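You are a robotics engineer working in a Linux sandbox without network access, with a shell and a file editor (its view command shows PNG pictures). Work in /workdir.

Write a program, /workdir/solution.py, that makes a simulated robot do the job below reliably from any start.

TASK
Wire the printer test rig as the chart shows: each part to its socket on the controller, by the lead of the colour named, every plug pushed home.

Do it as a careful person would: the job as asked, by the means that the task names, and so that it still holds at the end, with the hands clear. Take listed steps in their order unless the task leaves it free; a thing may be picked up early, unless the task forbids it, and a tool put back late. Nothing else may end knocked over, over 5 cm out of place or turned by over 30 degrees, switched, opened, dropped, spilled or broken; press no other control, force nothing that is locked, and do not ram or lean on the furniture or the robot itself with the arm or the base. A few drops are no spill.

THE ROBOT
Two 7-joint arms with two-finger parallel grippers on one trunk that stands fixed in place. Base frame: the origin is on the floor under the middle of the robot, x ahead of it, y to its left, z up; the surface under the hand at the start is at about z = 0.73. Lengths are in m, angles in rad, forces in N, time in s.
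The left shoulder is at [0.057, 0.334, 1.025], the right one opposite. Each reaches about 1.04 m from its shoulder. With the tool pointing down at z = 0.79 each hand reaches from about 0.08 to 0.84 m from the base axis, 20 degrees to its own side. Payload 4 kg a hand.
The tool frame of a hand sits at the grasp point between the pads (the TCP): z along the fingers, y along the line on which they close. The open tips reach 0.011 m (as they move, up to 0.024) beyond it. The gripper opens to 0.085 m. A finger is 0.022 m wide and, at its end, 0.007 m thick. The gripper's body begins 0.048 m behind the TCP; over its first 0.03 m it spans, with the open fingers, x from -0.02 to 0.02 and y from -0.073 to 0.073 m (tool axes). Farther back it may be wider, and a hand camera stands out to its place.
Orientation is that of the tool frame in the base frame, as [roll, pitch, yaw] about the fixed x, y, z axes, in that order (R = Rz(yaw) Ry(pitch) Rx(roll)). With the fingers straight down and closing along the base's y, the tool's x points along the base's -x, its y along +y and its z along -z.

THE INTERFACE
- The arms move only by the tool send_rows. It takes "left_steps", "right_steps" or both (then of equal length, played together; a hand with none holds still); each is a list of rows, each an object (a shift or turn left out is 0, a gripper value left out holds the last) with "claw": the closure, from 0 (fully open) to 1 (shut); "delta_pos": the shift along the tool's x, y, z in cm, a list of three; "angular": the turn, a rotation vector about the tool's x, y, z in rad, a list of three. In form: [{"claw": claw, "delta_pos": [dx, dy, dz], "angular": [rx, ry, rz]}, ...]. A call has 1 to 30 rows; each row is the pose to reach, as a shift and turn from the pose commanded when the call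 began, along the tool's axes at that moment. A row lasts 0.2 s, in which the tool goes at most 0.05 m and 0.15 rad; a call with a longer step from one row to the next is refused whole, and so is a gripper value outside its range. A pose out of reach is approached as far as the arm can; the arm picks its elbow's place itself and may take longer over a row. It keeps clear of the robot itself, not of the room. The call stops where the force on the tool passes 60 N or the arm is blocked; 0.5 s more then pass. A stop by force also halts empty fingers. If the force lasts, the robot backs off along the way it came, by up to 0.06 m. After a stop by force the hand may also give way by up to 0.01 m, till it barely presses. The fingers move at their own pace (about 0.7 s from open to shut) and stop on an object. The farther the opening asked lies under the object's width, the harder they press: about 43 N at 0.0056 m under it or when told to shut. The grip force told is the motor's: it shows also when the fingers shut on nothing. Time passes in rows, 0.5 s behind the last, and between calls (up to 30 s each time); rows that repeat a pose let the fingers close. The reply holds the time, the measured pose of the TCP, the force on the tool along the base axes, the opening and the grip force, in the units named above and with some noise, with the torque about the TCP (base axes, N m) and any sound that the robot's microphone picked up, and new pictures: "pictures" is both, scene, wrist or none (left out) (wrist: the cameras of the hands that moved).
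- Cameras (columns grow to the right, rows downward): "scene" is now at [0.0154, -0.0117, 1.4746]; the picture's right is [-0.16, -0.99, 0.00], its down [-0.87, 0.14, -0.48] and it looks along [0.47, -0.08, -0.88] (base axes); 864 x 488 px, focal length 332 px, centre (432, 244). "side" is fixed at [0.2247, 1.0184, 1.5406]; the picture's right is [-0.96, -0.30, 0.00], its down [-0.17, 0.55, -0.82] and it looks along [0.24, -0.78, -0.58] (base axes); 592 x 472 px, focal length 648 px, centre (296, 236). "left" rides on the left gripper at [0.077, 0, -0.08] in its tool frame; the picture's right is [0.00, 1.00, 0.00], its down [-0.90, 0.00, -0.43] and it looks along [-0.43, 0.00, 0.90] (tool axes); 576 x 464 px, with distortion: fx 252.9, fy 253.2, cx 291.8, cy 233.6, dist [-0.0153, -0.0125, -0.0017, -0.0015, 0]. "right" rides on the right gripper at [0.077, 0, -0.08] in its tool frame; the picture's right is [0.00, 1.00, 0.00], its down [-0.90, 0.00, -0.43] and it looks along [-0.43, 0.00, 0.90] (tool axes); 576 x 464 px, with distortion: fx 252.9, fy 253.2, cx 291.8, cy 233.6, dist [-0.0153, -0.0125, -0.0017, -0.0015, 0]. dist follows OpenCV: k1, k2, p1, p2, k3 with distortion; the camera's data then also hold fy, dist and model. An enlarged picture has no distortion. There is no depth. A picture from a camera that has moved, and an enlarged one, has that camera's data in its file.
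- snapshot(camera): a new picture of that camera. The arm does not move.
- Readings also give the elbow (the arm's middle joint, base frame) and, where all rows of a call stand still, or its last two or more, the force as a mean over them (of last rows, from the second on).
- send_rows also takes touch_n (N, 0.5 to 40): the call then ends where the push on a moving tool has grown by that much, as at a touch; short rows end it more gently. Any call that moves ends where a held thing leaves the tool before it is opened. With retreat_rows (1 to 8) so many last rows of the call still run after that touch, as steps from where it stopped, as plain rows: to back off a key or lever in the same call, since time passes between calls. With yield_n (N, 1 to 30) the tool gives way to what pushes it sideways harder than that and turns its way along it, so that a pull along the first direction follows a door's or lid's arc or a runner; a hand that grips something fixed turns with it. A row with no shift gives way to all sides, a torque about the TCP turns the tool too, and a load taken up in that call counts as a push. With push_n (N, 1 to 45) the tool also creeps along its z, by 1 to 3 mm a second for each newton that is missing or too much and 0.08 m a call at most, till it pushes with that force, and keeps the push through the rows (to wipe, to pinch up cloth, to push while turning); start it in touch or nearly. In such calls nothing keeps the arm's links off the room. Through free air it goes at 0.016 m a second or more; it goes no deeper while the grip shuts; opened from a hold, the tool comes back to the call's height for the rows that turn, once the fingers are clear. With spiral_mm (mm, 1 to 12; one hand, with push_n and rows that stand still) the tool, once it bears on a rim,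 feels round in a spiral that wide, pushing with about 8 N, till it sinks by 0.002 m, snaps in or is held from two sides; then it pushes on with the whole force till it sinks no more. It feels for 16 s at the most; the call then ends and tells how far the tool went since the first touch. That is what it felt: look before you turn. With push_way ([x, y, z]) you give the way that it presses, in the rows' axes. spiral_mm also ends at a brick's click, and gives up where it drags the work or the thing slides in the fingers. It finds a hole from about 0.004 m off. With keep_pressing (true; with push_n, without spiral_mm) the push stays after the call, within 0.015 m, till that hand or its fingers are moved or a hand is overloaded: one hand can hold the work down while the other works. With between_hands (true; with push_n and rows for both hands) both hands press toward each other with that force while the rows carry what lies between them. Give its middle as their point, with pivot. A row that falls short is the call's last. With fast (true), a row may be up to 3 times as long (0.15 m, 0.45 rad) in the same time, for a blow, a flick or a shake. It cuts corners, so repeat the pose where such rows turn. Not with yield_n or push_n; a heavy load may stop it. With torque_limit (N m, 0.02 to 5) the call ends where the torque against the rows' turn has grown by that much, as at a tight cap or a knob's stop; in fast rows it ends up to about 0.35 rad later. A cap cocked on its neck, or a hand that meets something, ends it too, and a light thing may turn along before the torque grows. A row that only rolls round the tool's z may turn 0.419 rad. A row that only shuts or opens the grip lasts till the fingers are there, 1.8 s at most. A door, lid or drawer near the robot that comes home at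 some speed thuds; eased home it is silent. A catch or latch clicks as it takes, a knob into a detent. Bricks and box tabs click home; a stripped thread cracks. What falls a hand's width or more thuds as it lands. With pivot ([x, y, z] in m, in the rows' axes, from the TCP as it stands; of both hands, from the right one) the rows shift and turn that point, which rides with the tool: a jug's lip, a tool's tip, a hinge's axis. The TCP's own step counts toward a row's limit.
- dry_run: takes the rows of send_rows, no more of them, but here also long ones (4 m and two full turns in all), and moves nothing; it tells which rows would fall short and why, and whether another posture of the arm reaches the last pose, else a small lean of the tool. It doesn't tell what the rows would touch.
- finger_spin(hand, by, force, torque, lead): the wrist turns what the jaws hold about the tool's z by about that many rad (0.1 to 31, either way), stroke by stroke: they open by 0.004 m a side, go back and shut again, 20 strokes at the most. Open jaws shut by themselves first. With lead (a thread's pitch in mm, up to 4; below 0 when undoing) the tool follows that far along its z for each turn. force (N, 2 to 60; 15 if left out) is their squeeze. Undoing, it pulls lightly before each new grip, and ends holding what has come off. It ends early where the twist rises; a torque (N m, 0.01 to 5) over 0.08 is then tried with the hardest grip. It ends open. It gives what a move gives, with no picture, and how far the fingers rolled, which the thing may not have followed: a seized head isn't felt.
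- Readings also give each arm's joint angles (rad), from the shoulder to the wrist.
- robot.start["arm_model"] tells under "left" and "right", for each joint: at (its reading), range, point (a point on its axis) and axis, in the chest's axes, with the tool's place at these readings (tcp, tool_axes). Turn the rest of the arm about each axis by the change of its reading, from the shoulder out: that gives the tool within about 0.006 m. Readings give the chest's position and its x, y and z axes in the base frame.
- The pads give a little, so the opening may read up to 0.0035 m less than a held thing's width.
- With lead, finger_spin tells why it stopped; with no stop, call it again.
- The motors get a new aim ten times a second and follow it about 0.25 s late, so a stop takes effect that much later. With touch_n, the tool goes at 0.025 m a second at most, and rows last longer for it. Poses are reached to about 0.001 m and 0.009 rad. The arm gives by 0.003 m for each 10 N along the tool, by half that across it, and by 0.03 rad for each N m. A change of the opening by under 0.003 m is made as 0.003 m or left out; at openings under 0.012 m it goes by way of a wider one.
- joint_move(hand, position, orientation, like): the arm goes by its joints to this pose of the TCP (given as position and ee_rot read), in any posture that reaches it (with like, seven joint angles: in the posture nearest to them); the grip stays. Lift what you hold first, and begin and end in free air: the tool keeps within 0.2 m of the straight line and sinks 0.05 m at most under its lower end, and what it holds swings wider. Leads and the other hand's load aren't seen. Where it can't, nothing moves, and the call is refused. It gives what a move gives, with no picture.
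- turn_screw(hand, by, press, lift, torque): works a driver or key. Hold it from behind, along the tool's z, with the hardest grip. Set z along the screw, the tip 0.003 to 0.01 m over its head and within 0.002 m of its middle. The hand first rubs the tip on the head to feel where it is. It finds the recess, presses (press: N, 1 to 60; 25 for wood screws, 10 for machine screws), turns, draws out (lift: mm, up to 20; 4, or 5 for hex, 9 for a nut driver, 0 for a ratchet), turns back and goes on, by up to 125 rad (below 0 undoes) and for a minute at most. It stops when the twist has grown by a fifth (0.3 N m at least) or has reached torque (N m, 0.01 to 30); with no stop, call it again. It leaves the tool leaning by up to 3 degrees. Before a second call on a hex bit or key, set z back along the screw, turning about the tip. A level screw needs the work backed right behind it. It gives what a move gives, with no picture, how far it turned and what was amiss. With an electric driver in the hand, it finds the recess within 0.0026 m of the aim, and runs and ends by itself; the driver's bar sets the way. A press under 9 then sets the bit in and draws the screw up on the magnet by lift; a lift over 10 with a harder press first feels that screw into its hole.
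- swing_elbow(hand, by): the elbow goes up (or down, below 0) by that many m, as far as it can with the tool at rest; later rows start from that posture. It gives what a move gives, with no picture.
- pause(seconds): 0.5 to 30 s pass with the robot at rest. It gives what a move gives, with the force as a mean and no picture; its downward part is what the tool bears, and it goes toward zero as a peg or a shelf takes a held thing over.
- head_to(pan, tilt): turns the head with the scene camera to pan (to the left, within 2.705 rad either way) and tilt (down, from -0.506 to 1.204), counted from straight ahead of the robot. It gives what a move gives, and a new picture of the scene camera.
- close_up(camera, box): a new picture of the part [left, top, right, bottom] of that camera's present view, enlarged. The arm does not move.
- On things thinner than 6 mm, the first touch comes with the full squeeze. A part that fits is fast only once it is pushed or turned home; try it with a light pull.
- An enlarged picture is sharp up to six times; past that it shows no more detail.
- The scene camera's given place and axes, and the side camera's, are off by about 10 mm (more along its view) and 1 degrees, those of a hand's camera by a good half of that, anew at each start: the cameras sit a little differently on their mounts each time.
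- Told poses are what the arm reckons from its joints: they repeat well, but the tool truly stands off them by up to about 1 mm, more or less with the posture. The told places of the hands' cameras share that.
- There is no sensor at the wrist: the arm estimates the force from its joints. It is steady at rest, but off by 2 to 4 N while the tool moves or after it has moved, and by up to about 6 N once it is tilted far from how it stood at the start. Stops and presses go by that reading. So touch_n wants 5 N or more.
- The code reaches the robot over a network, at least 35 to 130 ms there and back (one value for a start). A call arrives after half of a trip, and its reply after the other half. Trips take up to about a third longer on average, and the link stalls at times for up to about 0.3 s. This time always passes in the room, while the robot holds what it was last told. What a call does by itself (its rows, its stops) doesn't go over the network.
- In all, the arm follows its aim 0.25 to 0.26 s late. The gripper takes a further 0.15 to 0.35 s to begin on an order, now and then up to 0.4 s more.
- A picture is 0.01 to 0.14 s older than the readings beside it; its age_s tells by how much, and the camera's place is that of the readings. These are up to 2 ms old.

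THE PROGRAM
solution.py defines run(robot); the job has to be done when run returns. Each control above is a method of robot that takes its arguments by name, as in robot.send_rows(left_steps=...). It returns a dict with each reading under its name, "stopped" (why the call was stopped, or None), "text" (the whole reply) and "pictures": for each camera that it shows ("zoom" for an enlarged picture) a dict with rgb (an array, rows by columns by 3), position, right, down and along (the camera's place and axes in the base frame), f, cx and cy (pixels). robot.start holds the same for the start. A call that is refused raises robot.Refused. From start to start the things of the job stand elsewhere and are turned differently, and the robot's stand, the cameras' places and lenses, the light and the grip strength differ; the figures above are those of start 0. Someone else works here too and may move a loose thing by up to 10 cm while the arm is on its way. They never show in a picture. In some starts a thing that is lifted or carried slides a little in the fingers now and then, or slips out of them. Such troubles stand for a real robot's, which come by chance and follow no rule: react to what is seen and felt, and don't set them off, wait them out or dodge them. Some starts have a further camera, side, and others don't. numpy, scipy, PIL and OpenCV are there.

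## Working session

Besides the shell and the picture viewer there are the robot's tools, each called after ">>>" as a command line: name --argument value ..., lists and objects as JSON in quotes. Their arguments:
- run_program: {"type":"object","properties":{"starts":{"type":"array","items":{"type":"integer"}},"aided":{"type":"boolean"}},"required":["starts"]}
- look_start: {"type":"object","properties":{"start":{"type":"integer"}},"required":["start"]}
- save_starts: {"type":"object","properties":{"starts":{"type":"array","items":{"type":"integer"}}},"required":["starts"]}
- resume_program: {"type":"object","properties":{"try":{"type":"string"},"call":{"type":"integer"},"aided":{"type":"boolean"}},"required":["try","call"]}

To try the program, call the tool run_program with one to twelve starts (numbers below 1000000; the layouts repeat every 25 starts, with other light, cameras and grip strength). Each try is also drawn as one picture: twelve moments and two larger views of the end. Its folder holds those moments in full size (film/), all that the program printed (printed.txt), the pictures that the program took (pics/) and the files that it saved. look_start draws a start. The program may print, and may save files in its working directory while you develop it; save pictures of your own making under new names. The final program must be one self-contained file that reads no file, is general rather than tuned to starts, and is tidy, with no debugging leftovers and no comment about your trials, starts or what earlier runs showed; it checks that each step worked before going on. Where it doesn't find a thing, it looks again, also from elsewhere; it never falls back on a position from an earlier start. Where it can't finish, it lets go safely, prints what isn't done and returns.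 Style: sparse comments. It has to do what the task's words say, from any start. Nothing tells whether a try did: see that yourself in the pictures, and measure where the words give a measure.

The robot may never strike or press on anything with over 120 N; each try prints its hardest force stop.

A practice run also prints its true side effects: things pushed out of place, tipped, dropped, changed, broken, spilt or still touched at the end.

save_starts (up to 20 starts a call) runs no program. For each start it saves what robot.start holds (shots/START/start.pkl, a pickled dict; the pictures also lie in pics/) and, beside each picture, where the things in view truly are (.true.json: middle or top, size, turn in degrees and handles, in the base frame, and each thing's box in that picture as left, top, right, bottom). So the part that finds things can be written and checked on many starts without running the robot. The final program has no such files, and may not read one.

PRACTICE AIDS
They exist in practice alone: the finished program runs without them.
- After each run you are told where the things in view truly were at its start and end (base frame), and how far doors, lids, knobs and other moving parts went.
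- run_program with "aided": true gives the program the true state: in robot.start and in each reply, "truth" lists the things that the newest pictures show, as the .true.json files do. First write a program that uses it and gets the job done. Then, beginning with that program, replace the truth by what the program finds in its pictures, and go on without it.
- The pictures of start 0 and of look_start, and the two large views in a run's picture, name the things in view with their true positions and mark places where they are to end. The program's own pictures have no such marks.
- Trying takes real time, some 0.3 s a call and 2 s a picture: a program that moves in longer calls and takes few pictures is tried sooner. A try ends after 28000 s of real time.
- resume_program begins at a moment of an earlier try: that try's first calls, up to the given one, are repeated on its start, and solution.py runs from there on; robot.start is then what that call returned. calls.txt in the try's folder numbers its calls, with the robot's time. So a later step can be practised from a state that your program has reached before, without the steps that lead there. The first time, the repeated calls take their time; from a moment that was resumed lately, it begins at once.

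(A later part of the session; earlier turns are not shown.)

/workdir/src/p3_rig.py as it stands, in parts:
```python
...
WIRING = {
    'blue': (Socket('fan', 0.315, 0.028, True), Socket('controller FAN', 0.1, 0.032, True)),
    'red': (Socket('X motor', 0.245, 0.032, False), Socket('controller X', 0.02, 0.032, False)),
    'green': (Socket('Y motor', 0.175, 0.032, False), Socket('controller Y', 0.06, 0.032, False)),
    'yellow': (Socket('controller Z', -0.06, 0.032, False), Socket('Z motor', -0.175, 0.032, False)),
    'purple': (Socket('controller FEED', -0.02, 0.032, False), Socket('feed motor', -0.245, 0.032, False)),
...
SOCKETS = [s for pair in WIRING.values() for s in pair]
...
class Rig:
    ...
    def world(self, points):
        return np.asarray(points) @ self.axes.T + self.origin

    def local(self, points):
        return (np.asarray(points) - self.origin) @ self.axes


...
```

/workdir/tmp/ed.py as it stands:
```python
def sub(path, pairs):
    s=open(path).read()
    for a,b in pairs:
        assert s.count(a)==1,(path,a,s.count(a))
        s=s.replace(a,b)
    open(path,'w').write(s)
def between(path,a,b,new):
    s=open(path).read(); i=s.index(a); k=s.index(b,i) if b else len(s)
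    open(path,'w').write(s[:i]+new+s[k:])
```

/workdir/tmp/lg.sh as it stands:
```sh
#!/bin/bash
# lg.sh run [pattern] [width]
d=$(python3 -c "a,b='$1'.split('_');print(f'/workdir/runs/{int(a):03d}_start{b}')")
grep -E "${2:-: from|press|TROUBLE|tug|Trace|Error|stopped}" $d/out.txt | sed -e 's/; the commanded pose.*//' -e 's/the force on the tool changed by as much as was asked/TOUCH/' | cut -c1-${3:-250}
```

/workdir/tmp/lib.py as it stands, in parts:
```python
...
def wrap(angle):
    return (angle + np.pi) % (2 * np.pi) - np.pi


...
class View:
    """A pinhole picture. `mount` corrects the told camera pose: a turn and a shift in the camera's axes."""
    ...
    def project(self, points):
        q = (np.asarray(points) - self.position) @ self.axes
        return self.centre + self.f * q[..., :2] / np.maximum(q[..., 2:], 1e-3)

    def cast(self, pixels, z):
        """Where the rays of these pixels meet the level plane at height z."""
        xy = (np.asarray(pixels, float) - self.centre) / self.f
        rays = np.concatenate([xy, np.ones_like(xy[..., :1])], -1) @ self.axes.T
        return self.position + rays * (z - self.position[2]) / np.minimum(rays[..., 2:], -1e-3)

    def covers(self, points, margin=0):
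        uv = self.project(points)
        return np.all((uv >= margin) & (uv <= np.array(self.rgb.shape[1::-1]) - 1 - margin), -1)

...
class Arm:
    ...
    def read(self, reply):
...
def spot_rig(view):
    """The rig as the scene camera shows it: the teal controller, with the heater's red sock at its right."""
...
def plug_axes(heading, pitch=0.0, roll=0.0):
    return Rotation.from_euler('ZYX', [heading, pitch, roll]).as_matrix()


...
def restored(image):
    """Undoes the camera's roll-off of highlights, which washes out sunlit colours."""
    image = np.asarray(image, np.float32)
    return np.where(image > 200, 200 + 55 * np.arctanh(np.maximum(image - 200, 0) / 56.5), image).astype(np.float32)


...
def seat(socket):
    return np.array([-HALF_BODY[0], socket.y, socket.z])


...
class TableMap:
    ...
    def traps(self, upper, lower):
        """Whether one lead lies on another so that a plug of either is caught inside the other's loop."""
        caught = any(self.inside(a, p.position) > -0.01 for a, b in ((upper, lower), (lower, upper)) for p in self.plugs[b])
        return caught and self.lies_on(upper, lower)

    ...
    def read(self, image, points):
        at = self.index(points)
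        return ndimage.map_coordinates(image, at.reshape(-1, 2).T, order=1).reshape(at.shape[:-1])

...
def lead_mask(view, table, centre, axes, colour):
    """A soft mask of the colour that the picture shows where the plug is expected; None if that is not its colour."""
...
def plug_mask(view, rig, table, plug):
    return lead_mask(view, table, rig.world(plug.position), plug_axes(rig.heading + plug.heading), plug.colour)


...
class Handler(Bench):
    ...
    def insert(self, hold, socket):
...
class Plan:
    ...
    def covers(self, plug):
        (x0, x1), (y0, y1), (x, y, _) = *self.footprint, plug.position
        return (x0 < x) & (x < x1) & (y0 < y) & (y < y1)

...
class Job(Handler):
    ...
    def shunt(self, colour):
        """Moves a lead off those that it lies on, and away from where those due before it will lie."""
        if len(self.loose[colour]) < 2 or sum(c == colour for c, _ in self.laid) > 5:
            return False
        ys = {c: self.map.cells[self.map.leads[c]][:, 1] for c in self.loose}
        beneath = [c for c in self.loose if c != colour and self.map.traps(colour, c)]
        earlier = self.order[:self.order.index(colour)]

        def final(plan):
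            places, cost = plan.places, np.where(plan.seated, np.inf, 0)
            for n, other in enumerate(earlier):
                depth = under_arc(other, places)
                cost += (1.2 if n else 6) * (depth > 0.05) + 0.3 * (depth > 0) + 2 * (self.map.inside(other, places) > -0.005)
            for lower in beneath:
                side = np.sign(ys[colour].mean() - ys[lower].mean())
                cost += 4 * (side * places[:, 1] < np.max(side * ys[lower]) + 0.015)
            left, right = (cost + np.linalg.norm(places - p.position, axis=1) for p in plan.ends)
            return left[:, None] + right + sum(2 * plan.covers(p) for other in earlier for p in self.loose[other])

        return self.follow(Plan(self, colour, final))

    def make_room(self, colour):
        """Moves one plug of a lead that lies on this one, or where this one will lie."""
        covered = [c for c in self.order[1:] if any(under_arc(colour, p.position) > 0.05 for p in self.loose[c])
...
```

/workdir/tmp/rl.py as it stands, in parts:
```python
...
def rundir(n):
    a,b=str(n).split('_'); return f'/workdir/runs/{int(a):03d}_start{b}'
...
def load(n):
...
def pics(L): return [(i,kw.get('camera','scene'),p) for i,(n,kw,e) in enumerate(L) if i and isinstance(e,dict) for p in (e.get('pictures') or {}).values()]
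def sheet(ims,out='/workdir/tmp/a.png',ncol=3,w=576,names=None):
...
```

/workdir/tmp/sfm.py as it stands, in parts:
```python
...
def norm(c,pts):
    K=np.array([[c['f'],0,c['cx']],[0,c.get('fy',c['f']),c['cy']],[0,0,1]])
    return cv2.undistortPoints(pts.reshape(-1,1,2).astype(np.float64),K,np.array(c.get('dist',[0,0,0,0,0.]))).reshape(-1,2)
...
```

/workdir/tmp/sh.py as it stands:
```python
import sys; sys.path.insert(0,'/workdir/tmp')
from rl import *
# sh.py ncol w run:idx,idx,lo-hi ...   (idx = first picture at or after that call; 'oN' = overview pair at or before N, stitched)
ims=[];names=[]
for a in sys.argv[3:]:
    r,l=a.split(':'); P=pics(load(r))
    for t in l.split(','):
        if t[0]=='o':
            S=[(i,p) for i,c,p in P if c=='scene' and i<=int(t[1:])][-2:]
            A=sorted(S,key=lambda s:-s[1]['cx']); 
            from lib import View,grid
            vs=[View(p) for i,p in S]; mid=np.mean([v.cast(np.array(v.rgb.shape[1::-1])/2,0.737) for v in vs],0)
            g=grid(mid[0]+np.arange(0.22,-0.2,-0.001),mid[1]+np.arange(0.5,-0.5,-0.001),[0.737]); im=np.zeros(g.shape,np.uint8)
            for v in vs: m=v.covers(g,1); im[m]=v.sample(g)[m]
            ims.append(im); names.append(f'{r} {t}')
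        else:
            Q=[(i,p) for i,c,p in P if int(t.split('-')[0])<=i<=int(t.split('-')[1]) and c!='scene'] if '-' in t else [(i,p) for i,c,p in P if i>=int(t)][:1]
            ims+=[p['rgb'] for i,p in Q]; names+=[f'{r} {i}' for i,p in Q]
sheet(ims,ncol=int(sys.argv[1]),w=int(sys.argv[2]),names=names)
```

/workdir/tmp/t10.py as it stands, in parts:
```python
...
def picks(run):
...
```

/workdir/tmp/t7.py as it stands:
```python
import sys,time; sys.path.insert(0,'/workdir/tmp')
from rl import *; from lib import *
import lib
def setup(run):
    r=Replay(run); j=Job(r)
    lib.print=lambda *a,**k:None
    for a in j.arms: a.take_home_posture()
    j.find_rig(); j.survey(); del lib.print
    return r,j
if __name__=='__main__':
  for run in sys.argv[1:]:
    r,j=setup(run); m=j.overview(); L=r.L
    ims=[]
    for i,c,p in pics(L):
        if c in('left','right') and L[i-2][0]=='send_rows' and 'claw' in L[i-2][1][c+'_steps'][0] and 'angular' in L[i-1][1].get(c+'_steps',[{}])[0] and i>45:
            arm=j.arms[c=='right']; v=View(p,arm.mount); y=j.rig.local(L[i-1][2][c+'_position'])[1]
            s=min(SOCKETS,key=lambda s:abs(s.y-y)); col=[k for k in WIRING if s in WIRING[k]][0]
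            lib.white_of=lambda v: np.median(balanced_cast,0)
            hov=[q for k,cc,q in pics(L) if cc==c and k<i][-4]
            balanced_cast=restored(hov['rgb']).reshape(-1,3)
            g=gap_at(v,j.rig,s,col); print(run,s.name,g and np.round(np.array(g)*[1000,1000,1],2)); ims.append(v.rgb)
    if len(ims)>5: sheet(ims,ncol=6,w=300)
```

View /workdir/tmp/a.png

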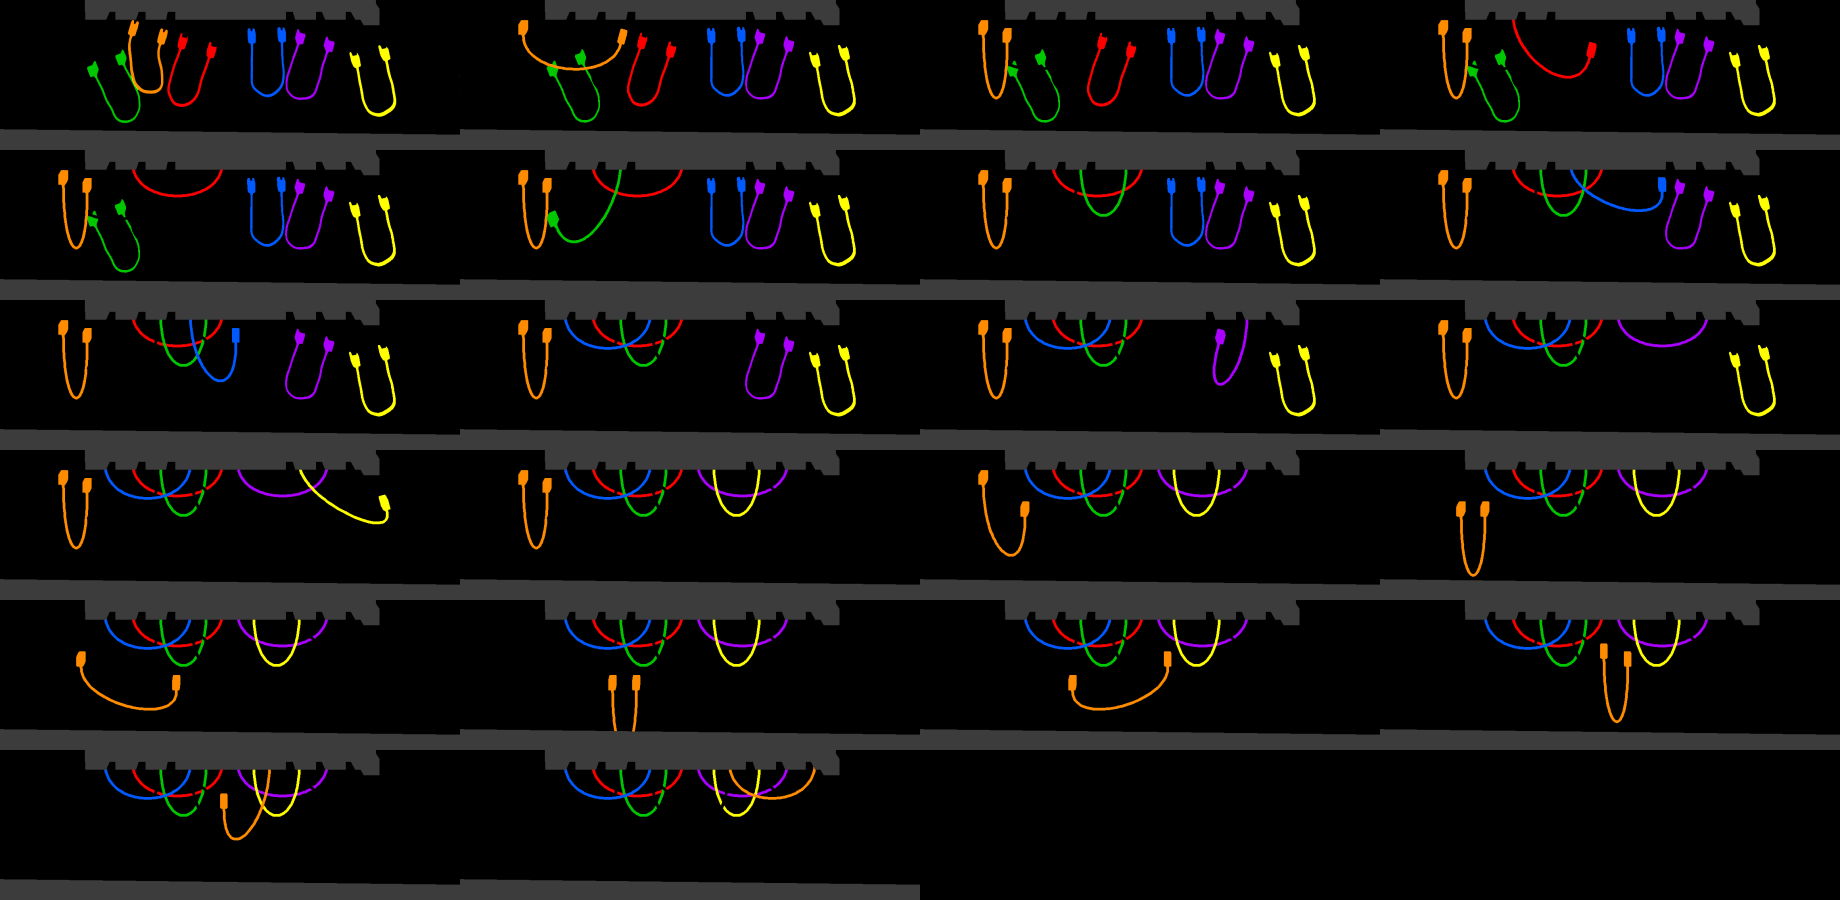

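```bash
cd /workdir && cat > tmp/x.py <<'E'
import sys; sys.path.insert(0,'tmp')
from ed import *
sub('src/p7_plan.py',[('''            for lower in beneath:
                side = np.sign(ys[colour].mean() - ys[lower].mean())
                cost += 4 * (side * places[:, 1] < np.max(side * ys[lower]) + 0.015)
            left, right = (cost + np.linalg.norm(places - p.position, axis=1) for p in plan.ends)
            return left[:, None] + right + sum(2 * plan.covers(p) for other in earlier for p in self.loose[other])
''','''            left, right = (cost + np.linalg.norm(places - p.position, axis=1) for p in plan.ends)
            total = left[:, None] + right + sum(2 * plan.covers(p) for other in earlier for p in self.loose[other])
            for ys in beneath:
                short = [4.0 * (side * places[:, 1] < np.max(side * ys) + 0.015) for side in (1, -1)]
                total += np.minimum(*(s[:, None] + s for s in short))
            return total
'''),
('''        ys = {c: self.map.cells[self.map.leads[c]][:, 1] for c in self.loose}
        beneath = [c for c in self.loose if c != colour and self.map.traps(colour, c)]
''','''        beneath = [self.map.cells[self.map.leads[c]][:, 1] for c in self.loose if c != colour and self.map.traps(colour, c)]
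'''),
('(y0 < y) & (y < y1)','(y0 - 0.012 < y) & (y < y1 + 0.012)')])
E
python3 tmp/x.py && tmp/build.sh && python3 tmp/t11.py 10 3 8; python3 - <<'E'
import sys,pickle,glob; sys.path.insert(0,'/workdir/tmp')
from lib import *
bad=0
for d in sorted(glob.glob('/workdir/shots/*'),key=lambda d:int(d.split('/')[-1])):
    s=int(d.split('/')[-1]); v=View(pickle.load(open(d+'/start.pkl','rb'))['pictures']['scene']); rig=spot_rig(v)
    back=s%25 in (1,2,3,9,10)
    if rig is None or abs(wrap(rig.heading-np.pi*back))>0.1: print(s,rig and (rig.origin,rig.heading))
E
```

```text
10 -3.1 18 9s oR-0.45>(210,165) oR-0.2>(170,225) rR-0.2>Xm rL-0.3>cX gR-0.2>Ym gR-0.3>cY bL-0.1>cFAN bL-0.2>(90,-15) bR-0.3>fan pL0>feedm pL0>cFEED yL-0.2>Zm yL-0.1>cZ oR-0.6>(150,-15) oR-0.6>(210,45) oL-0.3>cHEAT oR-0.6>(130,0) oL-0.3>heater
3 3.1 17 9s oR-0.1>(170,285) oR-0.2>(190,225) rL-0.2>cX rR0>Xm bL-0.1>cFAN bL-0.1>(90,-30) bR-0.3>fan pL-0.2>feedm pL-0.2>cFEED yL0>Zm yL0>cZ oR-0.45>(170,45) oR-0.2>(150,105) oL-0.3>cHEAT oL-0.3>heater gR0>Ym gR0>cY
8 -0.0 17 10s oL0>(190,225) oL0>(190,165) rR0.1>cX rL0>Xm pR0>(170,-210) bR0.2>cFAN bL0.4>fan pR0>feedm pR0.1>cFEED yR0>Zm yR0>cZ oR0>(190,-15) oL0>(190,45) oR0>cHEAT oR0>heater gL0.1>Ym gL0.2>cY
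8 (array([ 0.77372979, -0.08750607,  0.72988437]), np.float64(-3.1614550346496553))
31 (array([ 0.76473229, -0.01227434,  0.73016209]), np.float64(3.1488196892597604))
58 None
82 None
133 (array([ 0.77191952, -0.07747856,  0.7300241 ]), np.float64(-3.143342875844529))
136 None
```

>>> run_program --starts '[1,10,3,4]'

```text
start 1: the program ran to its end; ended at 1073 s after 691 calls; force stops 0; side effects: none; picture: runs/019_start1/film.png
truly, at the start (base frame, m): blue test lead middle [0.813, 0.081, 0.733]; blue lead plug middle [0.708, 0.076, 0.737], turned 72.0 degrees; blue lead plug middle [0.732, 0.148, 0.737], turned 72.0 degrees; red test lead middle [0.805, 0.012, 0.735]; red lead plug middle [0.747, -0.078, 0.737], turned 126.0 degrees; red lead plug middle [0.702, -0.017, 0.737], turned 126.0 degrees; green test lead middle [0.807, -0.346, 0.733]; green lead plug middle [0.704, -0.316, 0.737], turned 53.0 degrees; green lead plug middle [0.749, -0.255, 0.737], turned 53.0 degrees; yellow test lead middle [0.865, 0.31, 0.733]; yellow lead plug middle [0.782, 0.244, 0.737], turned 107.0 degrees; yellow lead plug middle [0.759, 0.317, 0.737], turned 107.0 degrees; purple test lead middle [0.784, 0.277, 0.74]; purple lead plug middle [0.693, 0.222, 0.737], turned 99.0 degrees; purple lead plug middle [0.681, 0.297, 0.737], turned 99.0 degrees; orange test lead middle [0.779, -0.188, 0.733]
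truly, at the end (base frame, m): blue test lead middle [0.698, -0.178, 0.755]; blue lead plug middle [0.622, -0.07, 0.762], turned 89.0 degrees; blue lead plug middle [0.622, -0.285, 0.758], turned 90.0 degrees; red test lead middle [0.702, -0.103, 0.745]; red lead plug middle [0.621, -0.215, 0.762], turned 90.0 degrees; red lead plug middle [0.621, 0.01, 0.762], turned 89.0 degrees; green test lead middle [0.705, -0.085, 0.749]; green lead plug middle [0.621, -0.03, 0.762], turned 89.0 degrees; green lead plug middle [0.621, -0.145, 0.762], turned 91.0 degrees; yellow test lead middle [0.703, 0.147, 0.748]; yellow lead plug middle [0.621, 0.205, 0.762], turned 90.0 degrees; yellow lead plug middle [0.621, 0.09, 0.762], turned 90.0 degrees; purple test lead middle [0.7, 0.164, 0.746]; purple lead plug middle [0.621, 0.05, 0.762], turned 90.0 degrees; purple lead plug middle [0.621, 0.275, 0.762], turned 89.0 degrees; orange test lead middle [0.699, 0.236, 0.756]
seated 12 troubles 0 moves 20

start 10: the program ran to its end; ended at 1042 s after 659 calls; force stops 0; side effects: none; picture: runs/019_start10/film.png
truly, at the start (base frame, m): blue test lead middle [0.794, 0.127, 0.733]; blue lead plug middle [0.698, 0.086, 0.737], turned 92.0 degrees; blue lead plug middle [0.695, 0.162, 0.737], turned 92.0 degrees; red test lead middle [0.817, -0.08, 0.733]; red lead plug middle [0.71, -0.087, 0.737], turned 73.0 degrees; red lead plug middle [0.732, -0.014, 0.737], turned 73.0 degrees; green test lead middle [0.859, -0.241, 0.733]; green lead plug middle [0.781, -0.314, 0.737], turned 113.0 degrees; green lead plug middle [0.752, -0.244, 0.737], turned 113.0 degrees; yellow test lead middle [0.844, 0.408, 0.733]; yellow lead plug middle [0.755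, 0.348, 0.737], turned 103.0 degrees; yellow lead plug middle [0.738, 0.422, 0.737], turned 103.0 degrees; purple test lead middle [0.804, 0.221, 0.733]; purple lead plug middle [0.698, 0.209, 0.737], turned 75.0 degrees; purple lead plug middle [0.718, 0.283, 0.737], turned 75.0 degrees; orange test lead middle [0.785, -0.181, 0.733]
truly, at the end (base frame, m): blue test lead middle [0.698, -0.178, 0.755]; blue lead plug middle [0.622, -0.07, 0.762], turned 89.0 degrees; blue lead plug middle [0.622, -0.285, 0.758], turned 90.0 degrees; red test lead middle [0.702, -0.103, 0.744]; red lead plug middle [0.621, -0.215, 0.762], turned 91.0 degrees; red lead plug middle [0.621, 0.009, 0.762], turned 88.0 degrees; green test lead middle [0.704, -0.075, 0.748]; green lead plug middle [0.621, -0.03, 0.762], turned 90.0 degrees; green lead plug middle [0.621, -0.145, 0.762], turned 91.0 degrees; yellow test lead middle [0.703, 0.148, 0.747]; yellow lead plug middle [0.621, 0.205, 0.762], turned 90.0 degrees; yellow lead plug middle [0.621, 0.09, 0.762], turned 90.0 degrees; purple test lead middle [0.7, 0.164, 0.744]; purple lead plug middle [0.621, 0.05, 0.762], turned 91.0 degrees; purple lead plug middle [0.621, 0.275, 0.762], turned 89.0 degrees; orange test lead middle [0.692, 0.241, 0.756]
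seated 12 troubles 1 moves 18

start 3: the program ran to its end; ended at 1375 s after 804 calls; force stops 0; side effects: none; picture: runs/019_start3/film.png
truly, at the start (base frame, m): blue test lead middle [0.772, 0.075, 0.735]; blue lead plug middle [0.674, 0.096, 0.737], turned 55.0 degrees; blue lead plug middle [0.71, 0.163, 0.737], turned 56.0 degrees; red test lead middle [0.761, -0.012, 0.734]; red lead plug middle [0.645, -0.024, 0.737], turned 80.0 degrees; red lead plug middle [0.681, 0.04, 0.738], turned 85.0 degrees; green test lead middle [0.709, -0.34, 0.733]; green lead plug middle [0.603, -0.33, 0.737], turned 64.0 degrees; green lead plug middle [0.637, -0.261, 0.737], turned 64.0 degrees; yellow test lead middle [0.757, 0.428, 0.733]; yellow lead plug middle [0.651, 0.425, 0.737], turned 71.0 degrees; yellow lead plug middle [0.676, 0.497, 0.737], turned 71.0 degrees; purple test lead middle [0.836, 0.242, 0.733]; purple lead plug middle [0.733, 0.214, 0.737], turned 84.0 degrees; purple lead plug middle [0.74, 0.289, 0.737], turned 84.0 degrees; orange test lead middle [0.787, -0.164, 0.733]
truly, at the end (base frame, m): blue test lead middle [0.647, -0.128, 0.755]; blue lead plug middle [0.572, -0.02, 0.762], turned 89.0 degrees; blue lead plug middle [0.572, -0.235, 0.758], turned 90.0 degrees; red test lead middle [0.651, -0.052, 0.744]; red lead plug middle [0.571, -0.165, 0.762], turned 90.0 degrees; red lead plug middle [0.571, 0.06, 0.762], turned 88.0 degrees; green test lead middle [0.656, -0.035, 0.75]; green lead plug middle [0.571, 0.02, 0.762], turned 90.0 degrees; green lead plug middle [0.571, -0.095, 0.762], turned 90.0 degrees; yellow test lead middle [0.649, 0.192, 0.746]; yellow lead plug middle [0.571, 0.255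, 0.762], turned 89.0 degrees; yellow lead plug middle [0.571, 0.14, 0.762], turned 91.0 degrees; purple test lead middle [0.651, 0.213, 0.745]; purple lead plug middle [0.571, 0.1, 0.762], turned 91.0 degrees; purple lead plug middle [0.571, 0.325, 0.762], turned 90.0 degrees; orange test lead middle [0.648, 0.286, 0.755]
seated 11 troubles 8 moves 26

start 4: the program ran to its end; ended at 1284 s after 770 calls; force stops 0; side effects: none; picture: runs/019_start4/film.png
truly, at the start (base frame, m): blue test lead middle [0.524, -0.006, 0.733]; blue lead plug middle [0.627, 0.013, 0.737], turned -100.0 degrees; blue lead plug middle [0.614, -0.062, 0.737], turned -100.0 degrees; red test lead middle [0.506, 0.14, 0.733]; red lead plug middle [0.614, 0.135, 0.737], turned -113.0 degrees; red lead plug middle [0.583, 0.066, 0.737], turned -112.0 degrees; green test lead middle [0.474, 0.348, 0.733]; green lead plug middle [0.572, 0.391, 0.737], turned -87.0 degrees; green lead plug middle [0.575, 0.315, 0.737], turned -87.0 degrees; yellow test lead middle [0.455, -0.304, 0.733]; yellow lead plug middle [0.558, -0.277, 0.737], turned -96.0 degrees; yellow lead plug middle [0.55, -0.352, 0.737], turned -96.0 degrees; purple test lead middle [0.517, -0.138, 0.733]; purple lead plug middle [0.62, -0.112, 0.737], turned -97.0 degrees; purple lead plug middle [0.611, -0.187, 0.737], turned -97.0 degrees; orange test lead middle [0.471, 0.186, 0.734]
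truly, at the end (base frame, m): blue test lead middle [0.596, 0.226, 0.745]; blue lead plug middle [0.678, 0.335, 0.758], turned -90.0 degrees; blue lead plug middle [0.676, 0.12, 0.762], turned -91.0 degrees; red test lead middle [0.599, 0.152, 0.745]; red lead plug middle [0.68, 0.264, 0.762], turned -90.0 degrees; red lead plug middle [0.679, 0.04, 0.762], turned -91.0 degrees; green test lead middle [0.595, 0.133, 0.747]; green lead plug middle [0.679, 0.08, 0.762], turned -90.0 degrees; green lead plug middle [0.679, 0.194, 0.762], turned -89.0 degrees; yellow test lead middle [0.597, -0.098, 0.748]; yellow lead plug middle [0.679, -0.155, 0.762], turned -90.0 degrees; yellow lead plug middle [0.679, -0.04, 0.762], turned -90.0 degrees; purple test lead middle [0.599, -0.113, 0.744]; purple lead plug middle [0.679, 0.0, 0.762], turned -90.0 degrees; purple lead plug middle [0.679, -0.225, 0.762], turned -91.0 degrees; orange test lead middle [0.601, -0.189, 0.755]
seated 12 troubles 6 moves 24
```

```bash
cd /workdir; for r in 19_3 19_4; do echo --- $r; tmp/lg.sh $r ': from|TROUBLE|tug|Trace|press False|lay ' 120; done; echo; tmp/lg.sh 19_10 'TROUBLE|tug|press False' 120;  tmp/lg.sh 19_1 'TROUBLE|tug|press False' 120
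```

```text
--- 19_3
orange: from [-0.131  0.25 ] to [-0.17   0.285] cost 2.52 call 42 order rbpyog
  lay [-0.17   0.285]
orange: from [-0.159  0.177] to [-0.19   0.195] cost 1.31 call 62 order rbpyog
  lay [-0.19   0.195]
red: from [-0.134  0.039] to controller X cost 2.29 call 82 order rbpyog
red: from [-0.091  0.104] to X motor cost 1.10 call 124 order rbpyog
blue: from [-0.073  0.061] to controller FAN cost 3.38 call 163 order bpyog
blue: from [-0.153 -0.082] to [-0.09  -0.045] cost 6.81 call 198 order bpyog
  lay [-0.09  -0.045]
blue: from [-0.049 -0.062] to fan cost 2.74 call 218 order bpyog
purple: from [-0.195 -0.216] to feed motor cost 2.32 call 254 order pyog
purple: from [-0.163 -0.136] to controller FEED cost 1.13 call 292 order pyog
yellow: from [-0.1   -0.352] to Z motor cost 2.45 call 331 order yog
  press False -0.0/4 0.0/7 0.0/10 -0.0/13 [-13.   0.  -4.] [ 2.   0.1 -0.5] [ 0.   0.  -0.2] -0.019
  press False -1.1/4 -1.1/7 -1.1/10 -1.1/12 -1.1/16 [-16.   1.  -5.] [ 0.9 -0.3  0.5] [ 0.   0.  -0.3] -0.02
yellow: from [-0.119 -0.402] to controller Z cost 1.26 call 395 order yog
orange: from [-0.176  0.29 ] to [-0.23   0.255] cost 7.75 call 432 order og
  lay [-0.23   0.255]
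orange: from [-0.204  0.2  ] to [-0.17  0.03] cost 7.40 call 452 order og
  lay [-0.17  0.03]
orange: from [-0.18   0.029] to [-0.19  -0.015] cost 5.79 call 472 order og
  lay [-0.19  -0.015]
orange: from [-0.232  0.201] to [-0.19   0.045] cost 4.47 call 492 order og
  lay [-0.19   0.045]
orange: from [-0.206 -0.025] to controller HEAT cost 3.08 call 514 order og
orange: from [-0.178  0.051] to heater cost 2.02 call 552 order og
green: from [-0.084  0.348] to Y motor cost 2.71 call 596 order g
green: from [-0.064  0.373] to controller Y cost 1.26 call 631 order g
TROUBLE the yellow plug is not in the Z motor socket call 676
yellow: from [-0.115 -0.128] to Z motor cost 1.06 call 680 order y
TROUBLE the yellow plug is not where it was seen call 682
  tug [-0.074 -0.182  0.007] 2.68 [-0.048  0.013  0.   ] 0.0 [0.0003 0.0001 0.    ]
TROUBLE a cable was not gripped call 697
  tug [-0.078 -0.165  0.007] 2.11 [-0.041  0.029  0.   ] 0.0 [-0.0006 -0.0005 -0.0005]
TROUBLE a cable was not gripped call 713
TROUBLE a yellow plug was not found call 736
TROUBLE a yellow plug was not found call 758
TROUBLE a yellow plug was not found call 780
TROUBLE a yellow plug was not found call 802
--- 19_4
blue: from [-0.075 -0.082] to [-0.23 -0.06] cost 2.87 call 42 order pyorgb
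  lay [-0.23 -0.06]
purple: from [-0.079 -0.207] to feed motor cost 2.26 call 62 order pyorgb
purple: from [-0.067 -0.136] to controller FEED cost 1.19 call 99 order pyorgb
yellow: from [-0.123 -0.295] to Z motor cost 2.45 call 135 order yorgb
TROUBLE there is no room beside the yellow plug call 139
yellow: from [-0.118 -0.299] to Z motor cost 2.45 call 143 order yorgb
  tug [-0.168 -0.291  0.007] 3.07 [-0.05   0.002  0.   ] 0.0029 [-0.0003 -0.0007 -0.0002]
TROUBLE a yellow plug was not found call 175
TROUBLE a yellow plug was not found call 197
yellow: from [-0.18  -0.289] to Z motor cost 2.38 call 220 order yorgb
TROUBLE the yellow plug is not where it was seen call 222
TROUBLE a yellow plug was not found call 245
yellow: from [-0.179 -0.289] to Z motor cost 2.38 call 268 order yorgb
yellow: from [-0.129 -0.357] to controller Z cost 1.33 call 302 order yorgb
orange: from [-0.106  0.17 ] to [-0.21   0.045] cost 8.56 call 336 order orgb
  lay [-0.21   0.045]
orange: from [-0.177  0.202] to [-0.15   0.105] cost 5.25 call 356 order orgb
  lay [-0.15   0.105]
orange: from [-0.191  0.04 ] to controller HEAT cost 3.25 call 376 order orgb
TROUBLE there is no room beside the orange plug call 380
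orange: from [-0.191  0.04 ] to controller HEAT cost 3.25 call 384 order orgb
  tug [-0.234  0.052  0.007] 2.83 [-0.049  0.009  0.   ] 0.0029 [ 0.0005  0.0003 -0.0002]
orange: from [-0.236  0.042] to controller HEAT cost 3.32 call 397 order orgb
orange: from [-0.138  0.096] to heater cost 1.60 call 430 order orgb
  press False -1.3/7 -1.3/11 -1.3/15 [-15.  -1.   5.] [ 0.7 -0.2 -0.1] [0.  0.  0.3] -0.013
red: from [-0.109  0.045] to controller X cost 2.19 call 474 order rgb
red: from [-0.07  0.11] to X motor cost 1.06 call 510 order rgb
green: from [-0.116  0.293] to Y motor cost 2.38 call 545 order gb
green: from [-0.11  0.36] to controller Y cost 1.33 call 587 order gb
blue: from [-0.172 -0.006] to [-0.21  0.18] cost 3.19 call 623 order b
  lay [-0.21  0.18]
blue: from [-0.227 -0.028] to controller FAN cost 2.42 call 643 order b
blue: from [-0.192  0.194] to fan cost 1.06 call 677 order b

TROUBLE there is no room beside the green plug call 207
  tug [-0.159  0.259  0.007] 2.83 [-0.049  0.009  0.   ] 0.0028 [ 0.0002 -0.0008 -0.0008]
```

```bash
cd /workdir && tmp/lg.sh 19_3 'gap|line up' 120 | tail -22; tmp/lg.sh 19_4 'pick yellow|pick orange' 150; python3 tmp/sh.py 4 400 19_3:331-394,664-682 19_4:135-139,220-222,268-275
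```

```text
  gap controller FAN -1.3 -0.3 0.93
  line up fan seen True hole [-0.  -0.6  0. ] slid [-0.5  0.3 -0.  -0.   4.8] share 0.88
  gap fan -0.5 -0.4 0.89
  line up feed motor seen True hole [-0.4 -0.2  0. ] slid [-0.1  0.  -0.  -0.1  3.6] share 0.92
  gap feed motor 0.3 -0.2 0.91
  line up controller FEED seen True hole [ 0.8 -0.1  0. ] slid [ 1.2  0.5 -0.  -0.   1.1] share 0.91
  gap controller FEED -0.6 -0.5 0.89
  line up Z motor seen True hole [-0.1 -0.1  0. ] slid [-0.4 -0.5 -0.  -0.1  2.7] share 0.81
  gap Z motor 0.2 -0.0 0.52
  line up controller Z seen True hole [ 0.5 -0.1  0. ] slid [ 0.1 -0.9  0.  -0.2  0.6] share 0.74
  gap controller Z -0.6 0.5 0.58
  line up controller HEAT seen True hole [-0.1 -0.   0. ] slid [-0.3  0.2  0.  -0.  -0.1] share 0.87
  gap controller HEAT -0.2 0.9 0.59
  line up heater seen True hole [-0.3 -0.   0. ] slid [ 2.2  0.3  0.  -0.6 -2.5] share 0.77
  gap heater -0.2 0.3 0.79
  line up Y motor seen True hole [-0.2  0.2  0. ] slid [-0.3  0.3 -0.   0.1  1.2] share 0.88
  gap Y motor -0.3 -0.3 0.91
  line up controller Y seen True hole [-0.9 -0.1  0. ] slid [-0.6 -0.8 -0.   0.3  3.1] share 0.83
  gap controller Y 0.3 -0.3 0.89
  gap heater 0.1 0.3 0.69
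  gap feed motor 0.5 -0.2 0.91
  gap Z motor -0.1 0.7 0.49
  pick yellow [-0.142 -0.294  0.025] h -0.13 p 0.71 r 1.55 score 0.79 room [-0.002 -0.002] [0.06 0.06] right lean 0.0 twist 0.00
  pick yellow [-0.179 -0.289  0.008] h -0.02 p -0.02 r 0.05 score 0.77 room [0.06 0.06] [0.06 0.06] right lean 0.0 twist -0.00
  pick yellow [-0.131 -0.358  0.007] h -1.15 p 0.00 r 0.00 score 0.93 room [0.06 0.06] [0.06 0.06] right lean 0.1 twist -0.00
  pick orange [-0.114  0.168  0.007] h 0.38 p 0.00 r 0.00 score 0.86 room [0.06  0.044] [0.06  0.025] left lean 0.0 twist 0.00
  pick orange [-0.178  0.205  0.007] h 0.45 p 0.00 r 0.00 score 0.84 room [0.06 0.06] [0.06 0.04] left lean 0.0 twist 0.00
  pick orange [-0.209  0.044  0.024] h -0.33 p 0.61 r 1.55 score 0.82 room [-0.002 -0.002] [0.038 0.032] right lean 0.1 twist 0.00
  pick orange [-0.245  0.044  0.007] h -0.48 p 0.00 r 0.00 score 0.74 room [0.06 0.06] [0.052 0.019] right lean 0.1 twist -0.00
  pick orange [-0.14   0.097  0.008] h 1.06 p -0.12 r 0.00 score 0.75 room [0.06  0.052] [0.06  0.042] right lean 0.2 twist -0.20
```

View /workdir/tmp/a.png

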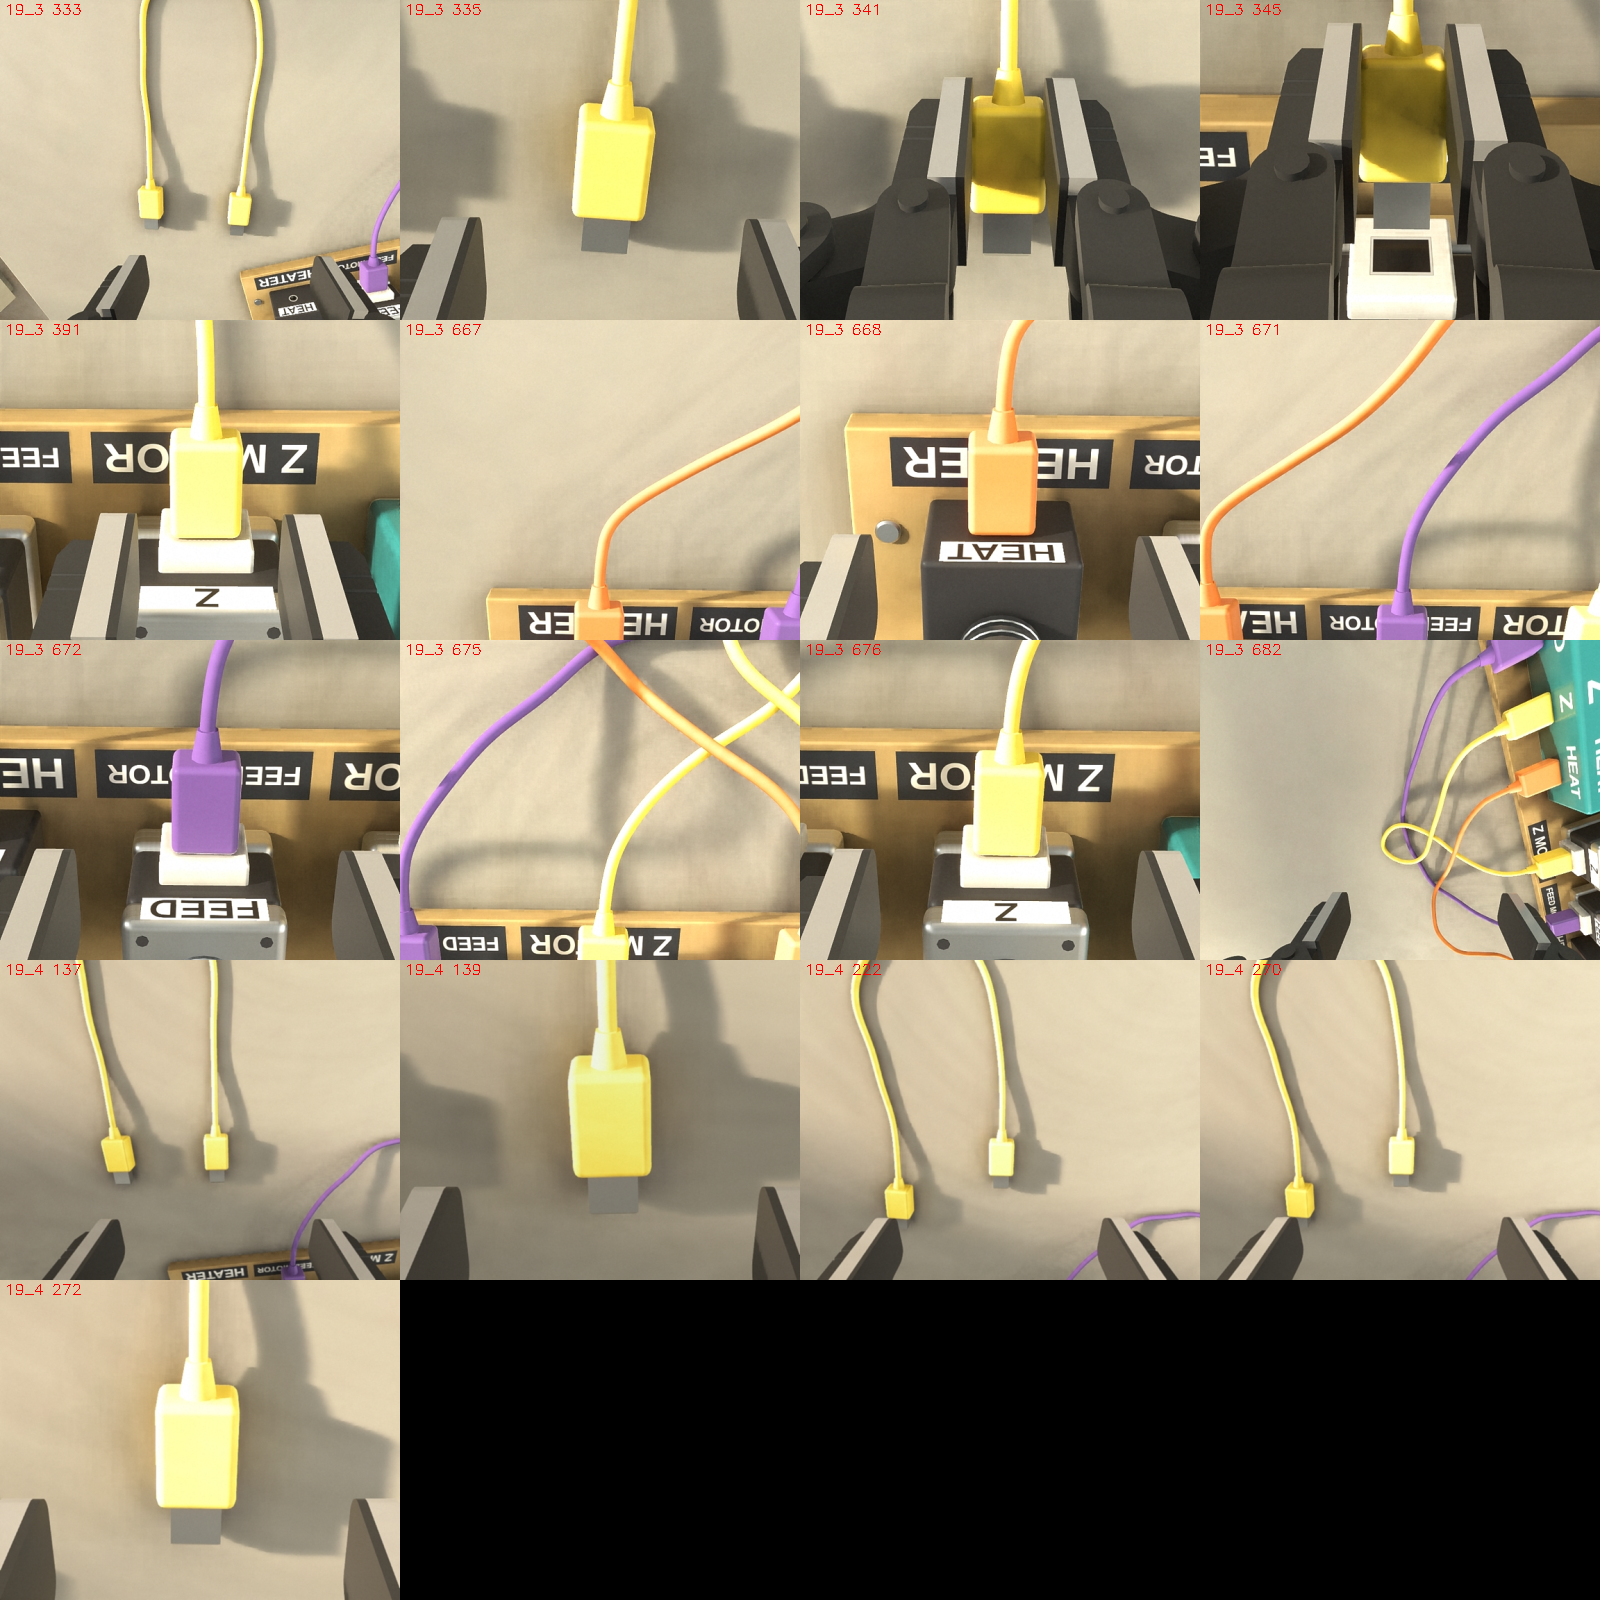

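```bash
cd /workdir && cat > tmp/cases.py <<'E'
# collects (view, table, true-ish plug pose) cases from runs for mask tests
import sys,re,pickle; sys.path.insert(0,'/workdir/tmp')
from t7 import *
def gaps(run):
    r,j=setup(run); L=r.L; P=pics(L); table=None; call=0
    lines=open(rundir(run)+'/out.txt').read().split('\n'); out=[]
    hand=[(i,c,p) for i,c,p in P if c!='scene' and i>42]
    for k,(i,c,p) in enumerate(hand):
        v=View(p,j.arms[c=='right'].mount); e=next(L[m][2] for m in range(i,0,-1) if L[m][0]=='send_rows')
        tcp=j.rig.local(e[c+'_position'])
        if p['f']<800 or e[c+'_opening']<0.022 or tcp[0]<-0.06 or tcp[2]<0.08: continue
        mid=j.rig.local(v.cast(np.array([288,232]),0.76)); s=min(SOCKETS,key=lambda s:abs(s.y-mid[1]))
        if abs(mid[0]+0.013)>0.012 or abs(mid[1]-s.y)>0.008: continue
        if k+1<len(hand) and hand[k+1][0]==i+1: continue
        if hand[k-1][0]==i-1: table=np.median(restored(hand[k-1][2]['rgb']).reshape(-1,3),0)
        else:
            q=hand[k-4][2]; table=np.median(restored(q['rgb'][100:300,190:390]).reshape(-1,3),0)
        yield j,i,v,table,s,[c for c in WIRING if s in WIRING[c]][0]
E
cat tmp/t14.py; cat > tmp/t19.py <<'E'
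import sys; sys.path.insert(0,'/workdir/tmp')
from cases import *
from t10 import picks
ims=[];names=[]
for j,i,v,table,s,c in gaps('19_3'):
    if i in (391,676,548,668):
        ims+=[v.rgb,lead_mask(v,table,j.rig.world(seat(s)-[.003,0,0]),plug_axes(j.rig.heading),c)]; names+=[i,str(table.round())]
for j,i,plug,v0,v1,table,near in picks('19_4'):
    if i in (139,272,380,401):
        p=plug._replace(position=j.rig.local(v1.cast(v1.project(j.rig.world(plug.position+[0.015*(i in (139,380)),0,0])),0.737)))
        m=plug_mask(v1,j.rig,table,p); ims+=[v1.rgb,m if m is not None else 0*v1.rgb]; names+=[i,str(table.round())]
        print(i,table.round(),[v1.rgb[y,x].tolist() for x,y in ((295,230),(295,100),(150,100),(400,200),(295,50))])
sheet(ims,ncol=6,w=300,names=names)
E
python3 tmp/t19.py
```

```text
import sys; sys.path.insert(0,'/workdir/tmp')
from t10 import *
for run in sys.argv[1:]:
    out=[]
    for j,i,plug,v0,v1,table,near in picks(run):
        a=fit_plug(v0,j.rig,table,plug); b=fit_plug(v1,j.rig,table,a)
        m=max([p.score for p in near.plugs[plug.colour] if np.linalg.norm(p.position-plug.position)<0.02]+[0])
        out.append(f"{plug.colour[0]}{m*100:.0f}/{a.score*100:.0f}/{b.score*100:.0f}"+(f'(p{b.pitch:.1f} r{b.roll:.1f})' if b.pitch or b.roll else ''))
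    print(run,' '.join(out))
139 [162. 149. 123.] [[238, 230, 111], [239, 244, 200], [183, 167, 138], [130, 120, 99], [239, 244, 198]]
272 [180. 166. 136.] [[254, 254, 175], [255, 247, 111], [217, 196, 161], [144, 134, 111], [255, 247, 112]]
380 [165. 147. 123.] [[238, 179, 113], [198, 167, 134], [142, 126, 107], [128, 113, 97], [200, 171, 142]]
401 [164. 148. 126.] [[252, 193, 125], [203, 175, 144], [78, 99, 143], [141, 126, 109], [206, 179, 147]]
```

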